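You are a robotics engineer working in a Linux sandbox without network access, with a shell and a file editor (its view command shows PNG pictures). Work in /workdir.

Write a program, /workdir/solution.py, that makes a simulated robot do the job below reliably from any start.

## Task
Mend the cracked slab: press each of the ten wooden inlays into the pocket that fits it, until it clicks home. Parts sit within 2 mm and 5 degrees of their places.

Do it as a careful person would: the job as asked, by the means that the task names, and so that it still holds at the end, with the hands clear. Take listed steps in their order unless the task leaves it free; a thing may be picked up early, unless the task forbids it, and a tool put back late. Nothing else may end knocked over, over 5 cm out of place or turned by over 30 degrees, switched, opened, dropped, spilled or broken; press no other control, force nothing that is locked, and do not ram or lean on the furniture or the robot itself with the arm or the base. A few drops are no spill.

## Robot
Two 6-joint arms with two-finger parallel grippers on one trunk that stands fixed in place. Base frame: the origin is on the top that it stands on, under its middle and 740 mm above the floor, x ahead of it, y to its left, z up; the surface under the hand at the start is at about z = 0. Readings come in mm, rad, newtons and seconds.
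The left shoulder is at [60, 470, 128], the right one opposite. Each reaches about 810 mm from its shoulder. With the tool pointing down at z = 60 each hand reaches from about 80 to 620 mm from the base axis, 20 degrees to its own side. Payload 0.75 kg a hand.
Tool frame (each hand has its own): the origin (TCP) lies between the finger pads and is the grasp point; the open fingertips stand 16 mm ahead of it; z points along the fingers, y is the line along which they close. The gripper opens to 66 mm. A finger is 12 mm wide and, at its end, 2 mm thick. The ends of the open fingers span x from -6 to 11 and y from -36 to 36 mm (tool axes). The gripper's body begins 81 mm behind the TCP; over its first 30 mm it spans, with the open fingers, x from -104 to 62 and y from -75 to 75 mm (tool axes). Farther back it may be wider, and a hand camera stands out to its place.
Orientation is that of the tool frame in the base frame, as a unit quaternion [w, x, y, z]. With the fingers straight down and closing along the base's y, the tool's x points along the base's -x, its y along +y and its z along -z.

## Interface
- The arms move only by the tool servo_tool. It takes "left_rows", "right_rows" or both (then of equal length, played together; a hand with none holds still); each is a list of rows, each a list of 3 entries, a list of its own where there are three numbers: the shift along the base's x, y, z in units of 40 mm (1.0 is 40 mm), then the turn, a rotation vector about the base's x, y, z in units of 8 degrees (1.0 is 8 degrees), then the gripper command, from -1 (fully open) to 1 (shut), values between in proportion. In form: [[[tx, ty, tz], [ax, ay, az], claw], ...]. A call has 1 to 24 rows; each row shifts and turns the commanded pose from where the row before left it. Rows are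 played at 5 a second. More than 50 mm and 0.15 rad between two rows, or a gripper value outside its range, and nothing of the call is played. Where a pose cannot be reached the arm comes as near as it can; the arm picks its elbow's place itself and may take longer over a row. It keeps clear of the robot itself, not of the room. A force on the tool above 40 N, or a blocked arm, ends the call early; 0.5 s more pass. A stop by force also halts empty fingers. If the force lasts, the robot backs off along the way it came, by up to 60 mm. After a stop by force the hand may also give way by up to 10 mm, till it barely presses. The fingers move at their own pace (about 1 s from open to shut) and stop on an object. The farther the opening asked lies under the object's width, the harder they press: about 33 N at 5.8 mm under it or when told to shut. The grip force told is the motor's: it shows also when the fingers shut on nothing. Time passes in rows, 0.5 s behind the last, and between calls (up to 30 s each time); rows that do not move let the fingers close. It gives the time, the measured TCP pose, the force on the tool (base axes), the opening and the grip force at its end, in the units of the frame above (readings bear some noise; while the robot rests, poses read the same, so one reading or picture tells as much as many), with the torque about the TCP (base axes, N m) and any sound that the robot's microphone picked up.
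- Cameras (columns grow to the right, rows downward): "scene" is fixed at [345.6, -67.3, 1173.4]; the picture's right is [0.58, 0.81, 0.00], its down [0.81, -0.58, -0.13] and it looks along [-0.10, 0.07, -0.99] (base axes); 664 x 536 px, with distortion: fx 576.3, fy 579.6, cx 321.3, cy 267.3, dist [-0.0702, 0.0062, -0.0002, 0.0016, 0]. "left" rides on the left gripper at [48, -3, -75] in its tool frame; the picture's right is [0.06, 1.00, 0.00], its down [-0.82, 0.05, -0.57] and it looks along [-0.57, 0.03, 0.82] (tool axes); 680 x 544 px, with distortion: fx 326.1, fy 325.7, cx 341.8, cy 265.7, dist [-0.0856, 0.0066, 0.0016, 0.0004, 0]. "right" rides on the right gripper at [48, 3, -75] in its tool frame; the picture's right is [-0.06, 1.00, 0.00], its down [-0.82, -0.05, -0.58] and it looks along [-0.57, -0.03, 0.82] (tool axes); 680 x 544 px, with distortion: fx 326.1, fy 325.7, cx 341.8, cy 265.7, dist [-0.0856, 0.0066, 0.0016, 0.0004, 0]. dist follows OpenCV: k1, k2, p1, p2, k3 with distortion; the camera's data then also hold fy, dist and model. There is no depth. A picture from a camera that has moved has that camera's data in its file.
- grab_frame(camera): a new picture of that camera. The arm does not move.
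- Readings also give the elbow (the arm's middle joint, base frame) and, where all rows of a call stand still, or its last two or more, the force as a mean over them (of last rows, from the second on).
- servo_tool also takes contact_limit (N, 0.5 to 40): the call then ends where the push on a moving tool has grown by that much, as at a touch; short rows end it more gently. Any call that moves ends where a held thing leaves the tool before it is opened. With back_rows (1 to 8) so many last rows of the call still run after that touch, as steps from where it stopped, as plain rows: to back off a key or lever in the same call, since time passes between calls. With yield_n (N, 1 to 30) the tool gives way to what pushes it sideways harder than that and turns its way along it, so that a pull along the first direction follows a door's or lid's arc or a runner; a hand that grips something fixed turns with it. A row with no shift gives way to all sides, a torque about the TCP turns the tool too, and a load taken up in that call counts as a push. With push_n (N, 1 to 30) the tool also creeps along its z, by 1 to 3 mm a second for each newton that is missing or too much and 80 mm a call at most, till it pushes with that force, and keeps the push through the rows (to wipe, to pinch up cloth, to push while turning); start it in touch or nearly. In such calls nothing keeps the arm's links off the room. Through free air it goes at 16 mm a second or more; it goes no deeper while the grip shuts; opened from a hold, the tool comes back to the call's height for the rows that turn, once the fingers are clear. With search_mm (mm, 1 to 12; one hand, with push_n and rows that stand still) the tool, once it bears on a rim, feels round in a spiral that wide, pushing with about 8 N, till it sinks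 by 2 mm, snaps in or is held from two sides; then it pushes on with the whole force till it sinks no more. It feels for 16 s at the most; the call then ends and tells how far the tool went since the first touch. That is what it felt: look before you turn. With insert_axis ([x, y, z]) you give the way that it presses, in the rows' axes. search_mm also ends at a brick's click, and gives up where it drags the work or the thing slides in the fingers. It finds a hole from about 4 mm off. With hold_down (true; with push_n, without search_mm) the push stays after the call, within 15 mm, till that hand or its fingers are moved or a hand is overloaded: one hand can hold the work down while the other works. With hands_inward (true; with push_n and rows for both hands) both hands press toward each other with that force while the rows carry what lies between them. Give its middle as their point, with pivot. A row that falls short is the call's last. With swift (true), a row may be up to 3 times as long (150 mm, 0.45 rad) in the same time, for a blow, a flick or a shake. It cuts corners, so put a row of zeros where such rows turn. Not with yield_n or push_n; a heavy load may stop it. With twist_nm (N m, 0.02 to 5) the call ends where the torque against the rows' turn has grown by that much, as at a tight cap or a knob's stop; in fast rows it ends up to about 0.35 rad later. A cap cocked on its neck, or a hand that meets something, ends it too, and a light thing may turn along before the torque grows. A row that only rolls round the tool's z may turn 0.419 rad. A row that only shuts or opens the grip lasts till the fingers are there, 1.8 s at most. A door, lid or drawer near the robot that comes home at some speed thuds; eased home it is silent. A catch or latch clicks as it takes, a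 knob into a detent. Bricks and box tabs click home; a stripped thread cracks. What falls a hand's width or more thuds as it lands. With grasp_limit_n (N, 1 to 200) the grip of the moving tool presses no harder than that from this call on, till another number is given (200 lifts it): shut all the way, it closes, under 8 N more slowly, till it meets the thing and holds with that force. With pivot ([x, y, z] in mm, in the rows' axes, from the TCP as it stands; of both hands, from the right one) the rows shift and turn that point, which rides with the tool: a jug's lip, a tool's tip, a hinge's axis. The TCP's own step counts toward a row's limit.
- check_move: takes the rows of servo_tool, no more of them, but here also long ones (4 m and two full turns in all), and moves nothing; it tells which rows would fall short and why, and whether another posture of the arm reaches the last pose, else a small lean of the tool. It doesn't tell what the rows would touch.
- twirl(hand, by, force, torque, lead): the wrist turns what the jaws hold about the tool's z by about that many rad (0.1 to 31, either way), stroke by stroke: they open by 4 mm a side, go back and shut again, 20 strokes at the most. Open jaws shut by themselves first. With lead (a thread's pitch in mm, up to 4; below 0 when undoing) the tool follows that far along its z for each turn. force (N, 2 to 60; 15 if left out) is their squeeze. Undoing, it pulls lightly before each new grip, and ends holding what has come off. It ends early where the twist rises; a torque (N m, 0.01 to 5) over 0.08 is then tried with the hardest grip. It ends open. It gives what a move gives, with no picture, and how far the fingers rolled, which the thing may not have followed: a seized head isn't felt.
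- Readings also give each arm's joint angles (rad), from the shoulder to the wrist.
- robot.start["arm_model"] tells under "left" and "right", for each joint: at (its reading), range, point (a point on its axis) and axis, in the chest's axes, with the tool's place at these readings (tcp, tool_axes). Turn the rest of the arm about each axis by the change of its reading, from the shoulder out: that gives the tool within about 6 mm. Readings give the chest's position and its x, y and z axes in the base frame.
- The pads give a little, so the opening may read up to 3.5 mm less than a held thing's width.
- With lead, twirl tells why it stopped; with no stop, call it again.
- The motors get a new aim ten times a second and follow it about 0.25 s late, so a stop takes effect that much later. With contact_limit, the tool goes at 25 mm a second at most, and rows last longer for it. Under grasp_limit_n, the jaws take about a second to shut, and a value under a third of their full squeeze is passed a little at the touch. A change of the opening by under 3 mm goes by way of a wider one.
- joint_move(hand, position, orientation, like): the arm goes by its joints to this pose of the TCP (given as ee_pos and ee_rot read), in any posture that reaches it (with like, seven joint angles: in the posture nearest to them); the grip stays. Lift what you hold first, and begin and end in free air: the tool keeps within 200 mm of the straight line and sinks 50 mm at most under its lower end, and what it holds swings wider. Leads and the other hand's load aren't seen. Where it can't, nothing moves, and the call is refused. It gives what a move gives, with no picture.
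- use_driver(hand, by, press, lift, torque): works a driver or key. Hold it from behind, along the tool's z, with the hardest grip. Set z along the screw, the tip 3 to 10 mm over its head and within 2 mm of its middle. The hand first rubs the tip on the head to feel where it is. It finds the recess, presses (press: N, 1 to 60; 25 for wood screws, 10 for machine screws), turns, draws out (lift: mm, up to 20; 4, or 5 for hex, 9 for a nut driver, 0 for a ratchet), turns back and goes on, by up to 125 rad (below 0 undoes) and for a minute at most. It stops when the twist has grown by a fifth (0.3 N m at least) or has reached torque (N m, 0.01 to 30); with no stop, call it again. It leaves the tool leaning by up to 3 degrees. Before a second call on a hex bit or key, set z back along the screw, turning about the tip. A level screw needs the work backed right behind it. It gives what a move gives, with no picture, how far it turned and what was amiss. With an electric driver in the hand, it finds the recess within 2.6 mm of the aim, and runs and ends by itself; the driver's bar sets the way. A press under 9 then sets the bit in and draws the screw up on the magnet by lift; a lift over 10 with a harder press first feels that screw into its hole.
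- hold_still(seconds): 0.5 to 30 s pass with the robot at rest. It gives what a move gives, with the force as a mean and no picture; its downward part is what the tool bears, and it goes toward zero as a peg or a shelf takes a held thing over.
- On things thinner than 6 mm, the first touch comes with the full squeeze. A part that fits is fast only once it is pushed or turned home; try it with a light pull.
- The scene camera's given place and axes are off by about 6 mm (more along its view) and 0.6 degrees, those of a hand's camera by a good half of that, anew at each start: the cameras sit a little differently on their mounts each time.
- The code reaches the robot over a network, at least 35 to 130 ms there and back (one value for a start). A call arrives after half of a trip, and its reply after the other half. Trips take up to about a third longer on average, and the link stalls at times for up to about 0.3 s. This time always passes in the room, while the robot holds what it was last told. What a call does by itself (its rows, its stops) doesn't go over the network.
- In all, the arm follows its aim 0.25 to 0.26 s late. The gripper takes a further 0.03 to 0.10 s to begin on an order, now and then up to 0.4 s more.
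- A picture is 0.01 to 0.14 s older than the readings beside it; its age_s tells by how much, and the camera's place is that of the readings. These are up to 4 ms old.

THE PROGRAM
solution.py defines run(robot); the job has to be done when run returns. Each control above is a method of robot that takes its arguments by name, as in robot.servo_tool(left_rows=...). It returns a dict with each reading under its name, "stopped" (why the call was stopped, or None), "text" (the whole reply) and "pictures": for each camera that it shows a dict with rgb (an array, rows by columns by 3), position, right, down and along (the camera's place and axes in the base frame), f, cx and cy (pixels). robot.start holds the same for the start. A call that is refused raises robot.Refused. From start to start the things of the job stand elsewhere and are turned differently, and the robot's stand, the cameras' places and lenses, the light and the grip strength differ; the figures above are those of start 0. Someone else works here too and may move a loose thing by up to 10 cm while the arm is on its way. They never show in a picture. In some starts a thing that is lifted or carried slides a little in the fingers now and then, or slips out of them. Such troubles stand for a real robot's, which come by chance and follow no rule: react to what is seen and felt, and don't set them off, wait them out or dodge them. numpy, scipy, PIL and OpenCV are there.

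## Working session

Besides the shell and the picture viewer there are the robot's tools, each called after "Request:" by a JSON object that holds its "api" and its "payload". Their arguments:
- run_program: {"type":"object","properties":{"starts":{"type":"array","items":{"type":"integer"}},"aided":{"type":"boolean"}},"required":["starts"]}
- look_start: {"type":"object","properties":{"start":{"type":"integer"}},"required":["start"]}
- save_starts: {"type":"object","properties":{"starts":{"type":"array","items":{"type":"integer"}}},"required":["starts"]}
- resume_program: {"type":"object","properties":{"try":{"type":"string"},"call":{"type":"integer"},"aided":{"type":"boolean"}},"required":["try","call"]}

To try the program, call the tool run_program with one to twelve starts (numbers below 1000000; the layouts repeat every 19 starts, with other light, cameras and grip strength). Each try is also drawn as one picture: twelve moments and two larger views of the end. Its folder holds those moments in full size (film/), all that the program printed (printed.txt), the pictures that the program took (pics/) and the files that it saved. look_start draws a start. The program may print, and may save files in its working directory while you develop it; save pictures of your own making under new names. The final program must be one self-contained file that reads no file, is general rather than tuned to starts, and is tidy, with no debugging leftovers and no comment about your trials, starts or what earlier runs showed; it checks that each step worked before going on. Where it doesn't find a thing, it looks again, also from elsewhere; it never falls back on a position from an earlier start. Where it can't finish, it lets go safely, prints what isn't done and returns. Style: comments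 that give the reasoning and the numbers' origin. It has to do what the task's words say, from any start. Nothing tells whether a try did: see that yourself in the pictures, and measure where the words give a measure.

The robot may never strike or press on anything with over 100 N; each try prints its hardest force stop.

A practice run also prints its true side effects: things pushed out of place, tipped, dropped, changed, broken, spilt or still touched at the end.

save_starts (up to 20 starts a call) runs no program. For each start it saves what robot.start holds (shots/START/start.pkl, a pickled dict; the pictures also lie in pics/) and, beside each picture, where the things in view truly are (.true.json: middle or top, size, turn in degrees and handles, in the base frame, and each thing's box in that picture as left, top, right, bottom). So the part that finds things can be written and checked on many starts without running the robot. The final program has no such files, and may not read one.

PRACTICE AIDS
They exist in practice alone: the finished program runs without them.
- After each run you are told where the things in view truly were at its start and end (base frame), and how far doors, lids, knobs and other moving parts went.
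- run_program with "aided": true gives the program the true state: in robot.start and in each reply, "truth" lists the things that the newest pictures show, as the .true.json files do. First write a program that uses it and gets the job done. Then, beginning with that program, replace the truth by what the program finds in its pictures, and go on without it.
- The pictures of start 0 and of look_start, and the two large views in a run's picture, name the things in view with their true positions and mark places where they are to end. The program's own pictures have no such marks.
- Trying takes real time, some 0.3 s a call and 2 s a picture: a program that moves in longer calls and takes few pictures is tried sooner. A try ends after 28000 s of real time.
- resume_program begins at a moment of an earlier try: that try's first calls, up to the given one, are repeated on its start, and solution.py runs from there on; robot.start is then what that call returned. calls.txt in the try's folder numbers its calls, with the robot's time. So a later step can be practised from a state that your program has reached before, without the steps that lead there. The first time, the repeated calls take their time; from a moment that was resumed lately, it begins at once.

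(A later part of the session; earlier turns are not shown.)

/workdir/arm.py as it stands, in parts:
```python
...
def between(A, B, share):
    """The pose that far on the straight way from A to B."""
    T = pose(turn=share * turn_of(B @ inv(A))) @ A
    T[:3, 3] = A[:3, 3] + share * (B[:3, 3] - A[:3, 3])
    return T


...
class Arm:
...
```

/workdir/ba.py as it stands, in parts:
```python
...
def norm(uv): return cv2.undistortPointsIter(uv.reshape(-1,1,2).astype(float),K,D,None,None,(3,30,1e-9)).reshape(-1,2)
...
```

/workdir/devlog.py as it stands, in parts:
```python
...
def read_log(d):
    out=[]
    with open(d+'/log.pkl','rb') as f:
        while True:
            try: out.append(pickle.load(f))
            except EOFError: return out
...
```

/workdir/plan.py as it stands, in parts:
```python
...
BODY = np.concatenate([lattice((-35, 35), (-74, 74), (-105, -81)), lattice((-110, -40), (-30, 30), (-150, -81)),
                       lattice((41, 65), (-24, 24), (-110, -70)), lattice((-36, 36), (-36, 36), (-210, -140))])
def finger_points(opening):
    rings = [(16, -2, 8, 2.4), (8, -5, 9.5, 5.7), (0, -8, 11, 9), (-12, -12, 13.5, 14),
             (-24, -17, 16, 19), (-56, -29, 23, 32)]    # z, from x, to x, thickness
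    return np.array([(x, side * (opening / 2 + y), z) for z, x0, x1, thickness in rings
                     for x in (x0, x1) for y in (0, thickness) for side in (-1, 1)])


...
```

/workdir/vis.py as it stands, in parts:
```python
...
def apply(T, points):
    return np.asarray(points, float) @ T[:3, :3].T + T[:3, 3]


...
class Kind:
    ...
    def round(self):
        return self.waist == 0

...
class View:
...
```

```bash
cd /workdir; grep -A16 "call 527" runs/016_start4/printed.txt | cut -c1-170; python - <<'E'
from job import *
from devlog import *
L=read_log('runs/016_start4')
P={n:r['pictures'] for n,name,kw,r in L if name=='grab_frame'}
v=View(P[177]['right']); print(v.rgb[120:200:20,345],v.rgb[150,250]); t,w=v.colours; print(t[120:200:20,345],w[120:200:20,345].round(2).tolist())
L=read_log('runs/018_start2'); 
for n,name,kw,r in L:
    if kw.get('search_mm'): print(n,r['clock']-last,[l for l in r['text'].split('\n') if not l.startswith(('left_','right_','chest','clock','left joints'))][1:])
    last=r.get('clock',0) or last
E
```

```text
pick butterfly 48 right 20.4 [ 228.2 -508.8   11.8] call 527
  examine butterfly 48 True 1.00 227 [ 0.1 -0.5  0.   0.6  1.3 -0. ]
  refit 1.00 194 [-0.7  0.3 -0.8 -0.1  1.2 -0. ]
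      settled 0 [ 0.5 -0.   0.2  0.1 -0.2 -0.1]
  shut 12.6 9.9
  held 0.98 106 [-1.4 -0.2  0.2 -0.5 -0.8 -0.3]
deliver butterfly 48 0.0 14.2
    #537 761.8 stopped in row 7 (right hand): the held thing left the tool; the commanded pose is now the measured one []
Trying again: stopped in row 7 (right hand): the held thing left the tool; the commanded pose is now the measured one
  scene slab 0.94 [-0.2 -0.3 -3.6 -0.  -0.   0. ]
survey [('b48', 204, -526)]
pick butterfly 48 right 22.6 [ 204.5 -526.3   11. ] call 542
  examine butterfly 48 True 0.99 196 [-0.7  0.9  1.3  1.  -0.3 -0.3]
  identify butterfly 48 0.93 214 [ 201.1 -527.6    6.2    0.1   10.4   59.9]
    #545 774.9  ["right hand out of reach, approached as far as the arm can: row 2 (row 2: the arm would meet the robot's body; short by 22.0 mm and 0.017 rad)"]
  refit 0.92 210 [ 1.3  1.9  3.2  5.5 -4.5 -0.5]
    #547 776.5  ["right hand out of reach, approached as far as the arm can: row 4 (row 4: the arm would meet the robot's body; short by 8.0 mm and 0.017 rad)"]
[[255. 250. 198.]
 [253. 246. 197.]
 [255. 255. 206.]
 [255. 254. 209.]] [158. 173. 136.]
[ True  True  True  True] [0.15000000596046448, 0.15000000596046448, 0.11999999731779099, 0.10999999940395355]
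38 10.400000000000006 ['stopped in row 2 (left hand): it sank and bears again, or is held from two sides; the commanded pose is now the measured one']
52 4.1000000000000085 ['stopped in row 2 (left hand): it sank and bears again, or is held from two sides; the commanded pose is now the measured one']
69 11.599999999999994 ['stopped in row 2 (left hand): it sank and bears again, or is held from two sides; the commanded pose is now the measured one']
86 9.400000000000006 ['stopped in row 2 (left hand): it sank and bears again, or is held from two sides; the commanded pose is now the measured one']
113 14.700000000000017 ['stopped in row 2 (left hand): it sank and bears again, or is held from two sides; the commanded pose is now the measured one']
162 2.8999999999999773 ['stopped in row 2 (left hand): it sank and bears again, or is held from two sides; the commanded pose is now the measured one']
211 6.199999999999989 ['stopped in row 2 (left hand): it sank and bears again, or is held from two sides; the commanded pose is now the measured one']
```

```bash
cd /workdir; python - <<'E'
s=open('plan.py').read()
s=s.replace("(-24, -17, 16, 19), (-56, -29, 23, 32)]    # z, from x, to x, thickness","(-24, -17, 16, 19), (-42, -24, 22, 42), (-72, -32, 31, 44)]    # z, from x, to x, thickness")
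open('plan.py','w').write(s)
E
cat > t6.py <<'E'
from job import *
from devlog import *
import re
start,out=pickle.load(open('runs/017_start0/map.pkl','rb'))
class R: pass
r=R(); r.start=start; A=Arm(r,'right')
ax=A.chain.points[0]; res={}
for az,yaw,lean,op,rs,tools,text in out:
    m=re.search(r"row (\d+): ([^;]*); short by ([\d.]+)",text); i=int(m[1])-1
    T=between(tools[i],tools[i-1],float(m[3])/8)
    p=apply(T,np.concatenate([finger_points(op),BODY])); rr=np.linalg.norm(p[:,:2]-ax[:2],axis=1)
    g=rr-np.interp(p[:,2],[20,65,110],[120,100,82])
    res.setdefault((lean,op),[]).append('%d@%d'%(g.min(),p[g.argmin(),2]))
for k,v in res.items(): print(k,*v)
E
python t6.py
```

```text
(0, 30) -9@100 -3@136 -7@136 -2@112 -6@112 -6@136 2@136 -14@100 6@136 -2@136 -1@181 1@181 -1@136 1@136 -7@100 -2@136 -2@136 0@181 -7@136 -4@136 2@136
(0, 66) -13@100 5@73 -3@73 4@73 3@73 -2@73 11@73
(15, 30) -6@16 -8@19 -5@19 3@19 -2@19 -4@19 -1@19
(30, 30) -11@17 -16@22 -15@23 -11@22 -14@22 -14@23 -12@22
(20, 30) -7@16 -1@20 -4@20 -5@20 0@20 -4@20 -10@20 -3@16 -11@20 -4@20 0@20 -8@20 -6@20 -5@20
```

```bash
cd /workdir && ls && wc -l vis.py arm.py plan.py job.py devlog.py dev_solution.py && cat dev_solution.py && cat devlog.py
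```

```text
__pycache__
arm.py
ba.py
ba2.pkl
ba2.py
bak
cal1.py
cal2.py
cal3.pkl
col.py
dev.py
dev_solution.py
devlog.py
fing.py
job.py
lay.py
ortho.npy
pics
plan.py
plot.py
runs
shots
show.py
sid.py
sid2.py
sid3.py
solution.py
start0
t1.py
t2.py
t3.py
t4.py
t5.py
t6.py
tp.py
tr.py
tr2.py
v
vis.py
xs.npy
  811 vis.py
  309 arm.py
  338 plan.py
  519 job.py
   71 devlog.py
    4 dev_solution.py
 2052 total
import sys; sys.path.insert(0,'/workdir')
import job, devlog
def run(robot):
    job.run(devlog.Spy(robot))
import pickle,time,numpy as np,copy,os,sys,zlib
np.set_printoptions(precision=1,suppress=True,linewidth=200)
class Spy:
    """logs every call, appending to log.pkl"""
    def __init__(s,robot,n=0):
        s.r=robot; s.start=robot.start; s.Refused=robot.Refused; s.n=n; s.f=open('log.pkl','wb'); pickle.dump((n,'start',{},robot.start),s.f)
    def __getattr__(s,name):
        f=getattr(s.r,name)
        def call(**kw):
            r=f(**kw); s.n+=1
            pickle.dump((s.n,name,kw,r),s.f); s.f.flush()
            extra=[l for l in r['text'].split('\n') if l.startswith('heard') or 'short' in l or 'reach' in l]
            if extra or r['stopped']: print('    #%d'%s.n,r.get('clock'),r['stopped'] or '',extra)
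            return r
        return call
def read_log(d):
    out=[]
    with open(d+'/log.pkl','rb') as f:
        while True:
            try: out.append(pickle.load(f))
            except EOFError: return out
def draw(v,*things,name=None,zoom=1):
    import cv2
    from vis import apply
    im=cv2.resize(v.rgb[...,::-1].astype('u1'),None,fx=zoom,fy=zoom,interpolation=cv2.INTER_CUBIC)
    for (T,e),c in zip(things,[(0,0,255),(255,255,0),(0,255,0),(255,0,255)]*3):
        px=v.project(apply(T,e.at))
        for p in px[v.shows(px)]: cv2.circle(im,(round((p[0]+.5)*zoom-.5),round((p[1]+.5)*zoom-.5)),0 if zoom<2 else 1,c,-1)
    if name: cv2.imwrite(name,im)
    return im
def say(*a): print(*a,flush=True)
SAVE=True
def checkpoint(job):
    if not SAVE: return
    r=job.robot; job.robot=None
    for a in job.arms: a.robot=None
    with open('states.pkl','ab') as f: pickle.dump((r.n,pickle.dumps(job)),f)
    attach(job,r)
def attach(job,r):
    job.robot=r
    for a in job.arms: a.robot=r
def states(d):
    out={}
    with open(d+'/states.pkl','rb') as f:
        while True:
            try: n,b=pickle.load(f); out[n]=b
            except EOFError: return out
def record(job,what,arm,view,**kw):
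    with open('records.pkl','ab') as f:
        pickle.dump(dict(n=job.robot.n,what=what,side=arm.side if arm else 'scene',opening=arm and arm.opening,mount=arm and arm.mount,camera=view.camera,slab=job.room.slab,seated=list(job.room.seated),borders=job.room.borders,**kw),f)
def records(d,what=None):
    from vis import View,inv,apply,finger_solids
    pics={n:r['pictures'] for n,name,kw,r in read_log(d) if name=='grab_frame'}
    with open(d+'/records.pkl','rb') as f:
        while True:
            try: r=pickle.load(f)
            except EOFError: return
            if what and r['what'] not in what: continue
            v=View(pics[r['n']][r['side']]); v.camera=r['camera']
            if r['side']!='scene': v.blocked=v.cover([apply(inv(r['mount']),s) for s in finger_solids(r['opening'])],5)
            r['view']=v; yield r
class Replay:
    class Refused(Exception): pass
    def __init__(s,d): s.log=read_log(d); s.start=s.log[0][3]; s.n=s.log[0][0]; s.i=0
    def __getattr__(s,name):
        def call(**kw):
            s.i+=1; s.n+=1; assert s.log[s.i][1]==name,(s.n,name); return s.log[s.i][3]
        return call
def resume(robot,d,n,at=None):
    """the job as it stood at call n of that try"""
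    job=pickle.loads(states('/workdir/runs/'+d)[n]); attach(job,Spy(robot,n)); return job
```

```bash
cd /workdir && sed -n 1,520p vis.py
```

```text
import itertools
from collections import Counter
from dataclasses import dataclass
from functools import cached_property, lru_cache

import cv2
import numpy as np
from scipy.interpolate import CubicSpline
from scipy.spatial import ConvexHull
from scipy.spatial.transform import Rotation

# ---------------------------------------------------------------------------
# Rigid poses: 4 x 4 matrices, mm and rad
# ---------------------------------------------------------------------------
DEG = np.pi / 180


def pose(shift=(0, 0, 0), turn=(0, 0, 0)):
    T = np.eye(4)
    T[:3, :3] = Rotation.from_rotvec(np.array(turn, float)).as_matrix()
    T[:3, 3] = shift
    return T


def inv(T):
    out = np.eye(4)
    out[:3, :3] = T[:3, :3].T
    out[:3, 3] = -T[:3, :3].T @ T[:3, 3]
    return out


def apply(T, points):
    return np.asarray(points, float) @ T[:3, :3].T + T[:3, 3]


def placed(poses, points):
    """The points under each of many poses."""
    return points @ poses[:, :3, :3].transpose(0, 2, 1) + poses[:, None, :3, 3]


def steps(limit, step):
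    return np.arange(-int(limit / step), int(limit / step) + 1) * step


def poses_round(x=(0,), y=(0,), z=(0,), pitch=(0,), yaw=(0,)):
    """Every combination of these shifts (mm) and turns (degrees)."""
    turns = np.array([pose(turn=(0, a * DEG, b * DEG)) for a in pitch for b in yaw])
    poses = np.repeat(turns[None], len(x) * len(y) * len(z), 0)
    poses[:, :, :3, 3] = np.array(list(itertools.product(x, y, z)))[:, None]
    return poses.reshape(-1, 4, 4)


def turn_of(T):
    return Rotation.from_matrix(T[:3, :3]).as_rotvec()


def six(T):
    """Shift and rotation vector of a pose, as one vector."""
    return np.r_[T[:3, 3], turn_of(T)]


def unit(v):
    return v / (np.linalg.norm(v, axis=-1, keepdims=True) + 1e-12)


# ---------------------------------------------------------------------------
# The drawing of the work, measured in rectified hand-camera pictures
# ---------------------------------------------------------------------------
INLAY_HEIGHT = 22.0
CHAMFER = 1.0
SLAB_TOP = 30.0
SLAB_HALF_LENGTH = 220.0
POCKET_DEPTH = 12.0
PLAY = 0.3            # between an inlay and its pocket, on each side


@dataclass(frozen=True)
class Kind:
    """An inlay's shape, and its pocket's middle on the slab (x across, y along)."""
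    name: str
    length: float
    width: float
    waist: float      # 0 for a round inlay
    pocket: tuple

    @property
    def round(self):
        return self.waist == 0

    def outline(self, grow=0.0):
        """Corners of the outline, anticlockwise, with the length along x."""
        if self.round:
            a = np.arange(40) * np.pi / 20
            return (self.width / 2 + grow) * np.c_[np.cos(a), np.sin(a)]
        slope = (self.width - self.waist) / self.length
        side = grow * np.hypot(1, slope)
        x, y, w = self.length / 2 + grow, self.width / 2 + side + slope * grow, self.waist / 2 + side
        return np.array([[x, y], [0, w], [-x, y], [-x, -y], [0, -w], [x, -y]])


KINDS = [
    Kind("butterfly 40", 40, 19.2, 7.9, (1.3, -128.0)),
    Kind("butterfly 56", 56, 20.2, 8.3, (2.1, -80.0)),
    Kind("butterfly 72", 72, 30.2, 12.5, (11.5, -28.0)),
    Kind("butterfly 48", 48, 24.2, 9.9, (-3.9, 23.85)),
    Kind("butterfly 80", 80, 23.3, 9.6, (-4.7, 75.75)),
    Kind("butterfly 64", 64, 27.3, 11.2, (-12.1, 129.7)),
    Kind("butterfly 88", 88, 31.3, 12.8, (3.9, 184.7)),
    Kind("round 22", 22, 22, 0, (-40.7, -175.95)),
    Kind("round 30", 30, 30, 0, (41.1, -181.95)),
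    Kind("round 16", 16, 16, 0, (63.1, 21.8)),
]

# Borders of the pale sapwood bands (x at even steps from y = -220 to 220), with
# the way towards the pale side, and those of the blue crack (y = -156 to 220).
BAND_BORDERS = [
    (1, [-93.8, -96.1, -97.6, -97.8, -96.1, -93.8, -91.6, -90.5, -90.0, -89.8, -88.7,
         -86.9, -85.6, -85.8, -87.6, -90.3, -92.6, -93.7, -93.7, -94.3, -95.1]),
    (-1, [86.9, 87.7, 88.1, 88.2, 89.5, 91.6, 94.3, 96.0, 96.1, 94.8, 93.0,
          91.8, 91.2, 90.9, 90.0, 87.8, 85.5, 83.8, 83.9, 85.6, 87.6]),
]
BAND_WIDTH = 10.0
CRACK_BORDERS = [
    (1, [-5.9, -1.5, 0.5, 0.3, -0.1, 0.8, 4.2, 7.8, 10.2, 9.2, 4.5, -0.6, -6.2,
         -7.6, -7.4, -7.2, -6.9, -10.4, -12.6, -14.5, -13.1, -7.4, -2.9, 3.1, 3.7, 2.8]),
    (-1, [-3.8, 0.5, 2.4, 2.3, 1.8, 3.2, 6.1, 10.5, 12.8, 11.9, 8.1, 1.8, -1.9,
          -4.4, -3.8, -2.2, -3.5, -4.9, -8.7, -9.7, -7.4, -3.3, 4.2, 7.5, 10.1, 9.1]),
]

# Mixes of red, green and blue that grow across an edge.
REDDER = (1.0, 0.0, 0.0)
BRIGHTER = (0.4, 0.4, 0.2)
BLUER = (-0.7, 0.0, 0.7)
GREENER = (-0.8, 0.8, 0.0)
ANY_CHANGE = (0.0, 0.0, 0.0)


@dataclass
class Edges:
    """Points on a thing's edges, in its own frame."""
    at: np.ndarray
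    along: np.ndarray
    across: np.ndarray    # towards the side where the colour mix is greater
    mix: np.ndarray
    blur: np.ndarray      # how unsure the edge's place is, in pixels

    @staticmethod
    def make(at, along, across, mix, blur=0.3):
        at = np.asarray(at, float)
        wide = [np.broadcast_to(np.asarray(v, float), at.shape) for v in (along, across, mix)]
        return Edges(at, *wide, np.full(len(at), blur))

    @staticmethod
    def line(a, b, across, mix, step=2.0, margin=1.5, blur=0.3):
        a, b = np.asarray(a, float), np.asarray(b, float)
        length = np.linalg.norm(b - a)
        s = np.linspace(margin, length - margin, max(2, int((length - 2 * margin) / step) + 1))
        return Edges.make(a + s[:, None] * unit(b - a), unit(b - a), across, mix, blur)

    @staticmethod
    def join(parts):
        return Edges(*(np.concatenate(column) for column in zip(*(vars(p).values() for p in parts))))

    def pick(self, which):
        return Edges(*(column[which] for column in vars(self).values()))

    def moved(self, T):
        R = T[:3, :3].T
        return Edges(apply(T, self.at), self.along @ R, self.across @ R, self.mix, self.blur)


def lifted(xy, z):
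    return np.c_[xy, np.full(len(xy), float(z))]


def rim(kind, grow, z, mix, step=2.0, blur=0.3):
    """The outline of an inlay or pocket at one height; 'across' points outward."""
    if kind.round:
        radius = kind.width / 2 + grow
        a = np.linspace(0, 2 * np.pi, int(2 * np.pi * radius / min(step, 1.5)), endpoint=False)
        out = lifted(np.c_[np.cos(a), np.sin(a)], 0)
        return Edges.make(radius * out + (0, 0, z), np.cross((0, 0, 1), out), out, mix, blur)
    corners = lifted(kind.outline(grow), z)
    return Edges.join([Edges.line(a, b, unit(np.cross(b - a, (0, 0, 1))), mix, step, blur=blur)
                       for a, b in zip(corners, np.roll(corners, -1, 0))])


def curve(knots, y0, y1, y, side, mix, blur):
    spline = CubicSpline(np.linspace(y0, y1, len(knots)), knots)
    along = unit(lifted(np.c_[spline(y, 1), np.ones(len(y))], 0))
    return Edges.make(lifted(np.c_[spline(y), y], 0), along, side * np.cross(along, (0, 0, 1)), mix, blur)


def slab_edges(eye, filled=()):
    """Lines on the slab's top, which is the plane z = 0 of the slab's frame."""
    parts = [rim(k, PLAY, 0, REDDER).moved(pose((*k.pocket, 0))) for k in KINDS if k not in filled]
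    y = np.arange(-215, 216, 4.0)
    for side, knots in BAND_BORDERS:
        parts.append(curve(knots, -220, 220, y, side, REDDER, 0.5))
        parts.append(curve(np.add(knots, side * BAND_WIDTH), -220, 220, y, -side, BRIGHTER, 1.5))
    y = np.array([v for v in np.arange(-150, 218, 2.5)
                  if all(abs(v - k.pocket[1]) > k.waist / 2 + 3 for k in KINDS if not k.round)])
    parts += [curve(knots, -156, 220, y, side, BLUER, 0.4) for side, knots in CRACK_BORDERS]
    for side in (-1, 1):
        # From beyond the end, its sawn face shows, and the green begins at its foot.
        end = side * SLAB_HALF_LENGTH
        z = 0 if side * eye[1] < SLAB_HALF_LENGTH else -SLAB_TOP
        parts.append(Edges.line((-82, end, z), (76, end, z), (0, side, 0), GREENER, 3.0, blur=0.5))
    return Edges.join(parts)


# ---------------------------------------------------------------------------
# Pictures, and fitting a thing's edges to them
# ---------------------------------------------------------------------------
class View:
    ray_tables = {}

    def __init__(self, picture):
        self.rgb = np.asarray(picture["rgb"]).astype(np.float32)
        self.focal = np.array([picture["f"], picture.get("fy", picture["f"])], float)
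        self.middle = np.array([picture["cx"], picture["cy"]], float)
        self.dist = np.asarray(picture.get("dist", np.zeros(5)), float)
        self.told = np.eye(4)     # the camera's pose as the robot reckons it
        self.told[:3, :3] = Rotation.from_matrix(
            np.array([picture[axis] for axis in ("right", "down", "along")]).T).as_matrix()
        self.told[:3, 3] = picture["position"]
        self.camera = self.told   # the best knowledge of that pose
        self.blocked = np.zeros(self.rgb.shape[:2], np.uint8)

    def project(self, points):
        """Pixels of points given in the camera's frame."""
        k1, k2, p1, p2, k3 = self.dist
        z = np.maximum(points[..., 2], 1.0)
        x, y = points[..., 0] / z, points[..., 1] / z
        r2 = np.minimum(x * x + y * y, 3.5)    # the lens model holds no farther out
        k = 1 + r2 * (k1 + r2 * (k2 + r2 * k3))
        return np.stack([x * k + 2 * p1 * x * y + p2 * (r2 + 2 * x * x),
                         y * k + 2 * p2 * x * y + p1 * (r2 + 2 * y * y)], -1) * self.focal + self.middle

    def pixels(self, points):
        """Pixels of points given in the base frame."""
        return self.project(apply(inv(self.camera), points))

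    @cached_property
    def rays(self):
        """Each pixel's line of sight in the camera's frame; worked out once for a lens."""
        lens = (*self.focal, *self.middle, *self.dist)
        if lens not in self.ray_tables:
            seen = (np.dstack(np.indices(self.blocked.shape)[::-1]) - self.middle) / self.focal
            ray = np.dstack([seen, np.ones(self.blocked.shape)])
            for _ in range(8):
                ray[..., :2] += seen - (self.project(ray) - self.middle) / self.focal
            self.ray_tables[lens] = ray.astype(np.float32)
        return self.ray_tables[lens]

    def ground(self, z):
        """For each pixel, the x and y where its line of sight meets a level plane."""
        rays = self.rays @ self.camera[:3, :3].T.astype(np.float32)
        return self.camera[:2, 3] + rays[..., :2] * (z - self.camera[2, 3]) / np.minimum(rays[..., 2:], -1e-3)

    def plan(self, image, middle, z, half, step=1.0):
        """A square of the picture as seen from above: rows along x, columns along y."""
        ticks = np.arange(-half, half + step / 2, step)
        x, y = np.meshgrid(middle[0] + ticks, middle[1] + ticks, indexing="ij")
        pixels = self.pixels(np.dstack([x, y, np.full_like(x, z)])).astype(np.float32)
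        return cv2.remap(image.astype(np.float32), pixels, None, cv2.INTER_LINEAR)

    @cached_property
    def colours(self):
        """Where the green table shows, and how much each pixel looks like wood.

        The table's own colour serves as white balance. Against it the woods reach
        0.3 to 0.6, or half of that in shade, and the grey robot stays under 0.1.
        """
        smooth = cv2.GaussianBlur(self.rgb, (0, 0), 0.8) + 4
        green = cv2.GaussianBlur(np.log(smooth) @ np.float32([-1, 2, -1]), (0, 0), 1)
        lit = smooth[..., 1] > 55
        table = lit & (green > np.percentile(green[lit], 92) - 0.15)
        r, g, b = np.moveaxis(smooth / np.median(smooth[table], 0), -1, 0)
        return table, r - g - 0.6 * np.maximum(b - g, 0)

    def shows(self, pixels, blocked=None, border=5):
        h, w = self.blocked.shape
        u, v = np.moveaxis(np.rint(np.clip(pixels, -1, 9999)).astype(int), -1, 0)
        inside = (u >= border) & (u < w - border) & (v >= border) & (v < h - border)
        mask = self.blocked if blocked is None else blocked
        return inside & (mask[np.clip(v, 0, h - 1), np.clip(u, 0, w - 1)] == 0)

    def cover(self, solids, margin=0):
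        """Mask of the pixels that convex solids (corners in the camera's frame) take up."""
        mask = np.zeros_like(self.blocked)
        for corners in solids:
            flat = (corners[:, :2] / np.maximum(corners[:, 2:], 1.0)).astype(np.float32)
            hull = cv2.convexHull(flat)[:, 0]
            t = np.linspace(0, 1, 8, endpoint=False)[:, None]
            border = np.concatenate([a + t * (b - a) for a, b in zip(hull, np.roll(hull, -1, 0))])
            pixels = np.clip(self.project(lifted(border, 1)), -3000, 3000)
            cv2.fillPoly(mask, [np.rint(pixels * 8).astype(np.int32)], 1, shift=3)
        if margin:
            mask = cv2.dilate(mask, cv2.getStructuringElement(cv2.MORPH_ELLIPSE, (2 * margin + 1,) * 2))
        return mask

    def lines(self, edges, T):
        """Mask of the pixels on and next to a thing's edges."""
        mask = np.zeros_like(self.blocked)
        ends = self.project(apply(T, np.stack([edges.at - 2 * edges.along, edges.at + 2 * edges.along], 1)))
        cv2.polylines(mask, list(np.rint(np.clip(ends, -3000, 3000)).astype(np.int32)), False, 1, 5)
        return mask

    def trace(self, edges, T):
        """Pixels of the edge points, and the picture's direction across each edge."""
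        pixels = self.project(apply(T, edges.at))
        along = unit(self.project(apply(T, edges.at + 0.1 * edges.along)) - pixels)
        normal = along[:, ::-1] * (1, -1)
        side = self.project(apply(T, edges.at + 0.1 * edges.across)) - pixels
        return pixels, normal * np.where((side * normal).sum(1) < 0, -1, 1)[:, None]

    def seek(self, pixels, normal, mix, reach):
        """Distance along each normal to the edge that shows there, and its contrast."""
        s = np.arange(-reach - 1.5, reach + 1.6, 0.5)
        t = np.arange(-2, 3.0)
        grid = (pixels[:, None, None] + s[None, :, None, None] * normal[:, None, None]
                + t[None, None, :, None] * (normal[:, ::-1] * (1, -1))[:, None, None])
        grid = grid.reshape(len(pixels), -1, 2).astype(np.float32)
        profile = cv2.remap(self.rgb, grid, None, cv2.INTER_CUBIC, borderMode=cv2.BORDER_REPLICATE)
        profile = profile.reshape(len(pixels), len(s), len(t), 3).mean(2)
        step = profile[:, 4:] - profile[:, :-4]
        slope = np.where(mix.any(1)[:, None], (step * mix[:, None]).sum(2),
                         np.linalg.norm(step, axis=2) / 1.5)
        s = s[3:-3]
        before, here, after = slope[:, :-2], slope[:, 1:-1], slope[:, 2:]
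        # Of the peaks, a strong one near the expected place wins.
        merit = np.where((here >= before) & (here > after), here, 0) / (1 + (s / reach) ** 2)
        i, k = np.arange(len(pixels)), merit.argmax(1)
        a, b, c = before[i, k], here[i, k], after[i, k]
        shift = np.clip(0.25 * (a - c) / np.minimum(a - 2 * b + c, -1e-6), -0.25, 0.25)
        return s[k] + shift, np.where(merit[i, k] > 0, b, 0)


@dataclass
class Fit:
    T: np.ndarray         # the thing's pose in the camera's frame
    share: float          # of the edge points in view, those that lie on an edge
    count: int            # the number of these
    cov: np.ndarray       # of a shift and turn in the thing's own frame


def carried(T):
    """Takes a small shift and turn, given in a frame T, to the frame that T is given in."""
    R = T[:3, :3]
    out = np.zeros((6, 6))
    out[:3, :3] = out[3:, 3:] = R
    out[:3, 3:] = np.cross(T[:3, 3], R.T).T
    return out


def spread(mm, degrees):
    """Covariance of a shift and a turn with these standard deviations."""
    return np.diag(np.r_[np.broadcast_to(mm, 3), np.broadcast_to(degrees, 3) * DEG] ** 2)


def fit_edges(view, edges_at, T, prior, prior_cov, reach, blocked=None):
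    """Move a thing from the pose T until its edges lie on those in the picture.

    The edges are sought within so many pixels at first, and ever nearer as the pose
    comes to rest. The prior pose (with its covariance in the thing's frame) decides
    what they leave open.
    """
    prior_info = np.linalg.inv(prior_cov)
    rounds = 0
    while True:
        edges = edges_at(T)
        edges = edges.pick(view.shows(view.project(apply(T, edges.at)), blocked))
        if len(edges.at) < 8:
            return Fit(T, 0.0, 0, prior_cov)
        stride = len(edges.at) // 300 + 1 if reach > 3 else 1
        edges = edges.pick(slice(None, None, stride))
        pixels, normal = view.trace(edges, T)
        distance, contrast = view.seek(pixels, normal, edges.mix, reach)
        found = pixels + distance[:, None] * normal
        trust = np.clip((contrast - 2.5) / 8, 0, 1)    # grain alone reaches about 3 levels

        def miss(T):
            return ((found - view.project(apply(T, edges.at))) * normal).sum(1)

        for _ in range(3):
            r = miss(T)
            J = np.array([(r - miss(T @ pose(d[:3], d[3:]))) / d.sum()
                          for d in np.diag([1e-2] * 3 + [1e-4] * 3)]).T
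            # Neighbouring points share their errors, so each counts as a third.
            scale = np.maximum(edges.blur * 1.5, reach / 4)
            weight = stride * trust / (1 + (r / scale) ** 2) / edges.blur ** 2 / 3
            info = J.T @ (J * weight[:, None]) + prior_info
            step = np.linalg.solve(info, J.T @ (weight * r) + prior_info @ six(inv(T) @ prior))
            T = T @ pose(step[:3], step[3:])
        rounds += 1
        if rounds == 4 or np.percentile(np.abs(miss(T) - distance), 95) < reach / 10:
            if reach <= 1.5:
                good = (np.abs(miss(T)) < 0.5 + edges.blur) & (trust > 0.1)
                return Fit(T, float(good.mean()), int(good.sum()), np.linalg.inv(info))
            reach, rounds = max(reach * 0.55, 1.5), 0


def best_guesses(view, edges, guesses, blur, keep, blocked=None, weigh=None):
    """Of many poses, those that lay the edges along steps of the right colour."""
    smooth = cv2.GaussianBlur(view.rgb, (0, 0), blur)
    gx, gy = (cv2.Sobel(smooth, cv2.CV_32F, *d, ksize=3) * blur / 8 for d in ((1, 0), (0, 1)))
    h, w = view.blocked.shape
    guesses = np.asarray(guesses)
    signed = edges.mix.any(1)
    scores = []
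    for poses in np.array_split(guesses, len(guesses) // 300 + 1):
        pixels = view.project(placed(poses, edges.at))
        normal = unit(view.project(placed(poses, edges.at + edges.along)) - pixels)[..., ::-1] * (1, -1)
        if signed.any():
            side = view.project(placed(poses, edges.at + edges.across)) - pixels
            normal *= np.sign((side * normal).sum(-1, keepdims=True))
        u = np.clip(np.rint(pixels[..., 0]), 0, w - 1).astype(int)
        v = np.clip(np.rint(pixels[..., 1]), 0, h - 1).astype(int)
        across = gx[v, u] * normal[..., :1] + gy[v, u] * normal[..., 1:]
        along = gx[v, u] * normal[..., 1:] - gy[v, u] * normal[..., :1]
        a = np.where(signed, (across * edges.mix).sum(-1), np.linalg.norm(across, axis=-1))
        b = np.where(signed, np.abs((along * edges.mix).sum(-1)), np.linalg.norm(along, axis=-1))
        weight = view.shows(pixels, blocked) * (1 if weigh is None else weigh(poses))
        scores.append((weight * (a - b) / (np.hypot(a, b) + 4)).sum(1))
    return guesses[np.argsort(-np.concatenate(scores))[:keep]]


def walls_of(corners):
    """The planes that bound a convex solid."""
    return np.unique(ConvexHull(corners).equations.round(6), axis=0)


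def hides(solids, points, eye, grow):
    """Which points are hidden from the eye by convex solids (as walls), grown by so much."""
    hidden = np.zeros(len(points), bool)
    for walls in solids:
        depth = points @ walls[:, :3].T + walls[:, 3] - grow
        rate = (eye - points) @ walls[:, :3].T
        t = -depth / np.where(np.abs(rate) < 1e-9, 1e-9, rate)
        hidden |= np.maximum(np.where(rate < 0, t, 0).max(1), 0) < np.where(rate >= 0, t, 1).min(1)
    return hidden


# ---------------------------------------------------------------------------
# The fingers, as the hand's camera sees them
# ---------------------------------------------------------------------------
TIP = np.array([2.8, 0.0, 16.0])    # the middle between the fingertips, in the tool's frame


def finger_edges(opening):
    """Each finger's three straight borders, fitted to pictures at two openings."""
    parts = []
    for side in (-1, 1):
        def at(x, out, z):
            return x, side * (opening / 2 + out), z
        parts += [Edges.line(at(7.65, 2.4, 16), at(15.9, 18.9, -24), (0, 0, 1), BRIGHTER, 2.5),
                  Edges.line(at(7.65, 0, 16), at(-2.1, 0, 16), (0, -side, 0), BRIGHTER, 0.7, 2.0),
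                  Edges.line(at(-2.1, 0, 16), at(-20.5, 5.1, -34), (0, -side, 0), BRIGHTER, 3.0, 2.5)]
    return Edges.join(parts)


def finger_solids(opening):
    """Convex hulls round the fingers and their roots, in the tool's frame."""
    blade = [(7.65, 0, 16), (7.65, 2.4, 16), (-2.1, 0, 16), (-2.1, 2.4, 16),
             (22.5, 32, -56), (22.5, 4, -56), (-32, 8.3, -65), (-32, 35, -65)]
    root = [(x, y, z) for x, z in ((24, -40), (31, -52), (31, -72), (-32, -72)) for y in (5, 45)]
    return [(np.array(solid) + (0, opening / 2, 0)) * (1, side, 1)
            for solid in (blade, root) for side in (-1, 1)]


def find_mount(view, nominal, opening):
    """The camera's true pose on the hand, from where the fingers show."""
    edges = finger_edges(opening)
    shifts = itertools.product(np.arange(-12, 12.1, 2), repeat=3)
    guesses = best_guesses(view, edges, [inv(nominal) @ pose(s) for s in shifts], 3, 3)
    at_camera = carried(pose(nominal[:3, 3]))
    cov = at_camera @ spread(3.5, 0.3) @ at_camera.T
    return max((fit_edges(view, lambda _: edges, T, inv(nominal), cov, 9) for T in guesses),
               key=lambda fit: fit.count)


# ---------------------------------------------------------------------------
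# Inlays: the frame lies in the middle of the underside, x along the length
# ---------------------------------------------------------------------------
MIDDLE = pose((0, 0, INLAY_HEIGHT / 2))
FLIP = MIDDLE @ pose(turn=(np.pi, 0, 0)) @ inv(MIDDLE)    # an inlay looks the same either way up


def prism(kind, levels, step):
    """Corners and edges of a stack of outlines, and the normals of the two faces at each edge point."""
    rings = np.array([lifted(kind.outline(grow), z) for grow, z in levels])
    ahead = np.roll(rings, -1, 1)
    up = np.tile((0, 0, 1.0), (1, rings.shape[1], 1))
    faces = np.concatenate([-up, unit(np.cross(ahead - rings, np.roll(rings, -1, 0) - rings))[:-1], up])
    parts, sides = [], []

    def add(a, b, face, other):
        length = np.linalg.norm(b - a)
        parts.append(Edges.line(a, b, face + other, GREENER, step, min(step, 0.45 * length)))
        sides.append(np.tile([face, other], (len(parts[-1].at), 1, 1)))

    wall = len(levels) // 2
    for i in range(rings.shape[1]):
        for level in range(len(levels)):
            add(rings[level, i], ahead[level, i], faces[level, i], faces[level + 1, i])
        if kind.round or rings[0, i, 0] != 0:
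            add(rings[wall - 1, i], rings[wall, i], faces[wall, i - 1], faces[wall, i])
    return rings.reshape(-1, 3), Edges.join(parts), np.concatenate(sides)


class Shape:
    """An inlay as a prism with chamfered ends, and those of its edges that an eye sees."""

    def __init__(self, kind):
        self.kind = kind
        levels = [(-CHAMFER, 0), (0, CHAMFER), (0, INLAY_HEIGHT - CHAMFER), (-CHAMFER, INLAY_HEIGHT)]
        self.corners, self.edges, self.faces = prism(kind, levels, 1.2)
        self.is_shoulder = np.isclose(self.edges.at[:, 2], INLAY_HEIGHT - CHAMFER)
        self.solids = [self.corners] if kind.round else [self.corners[side * self.corners[:, 0] >= 0]
```

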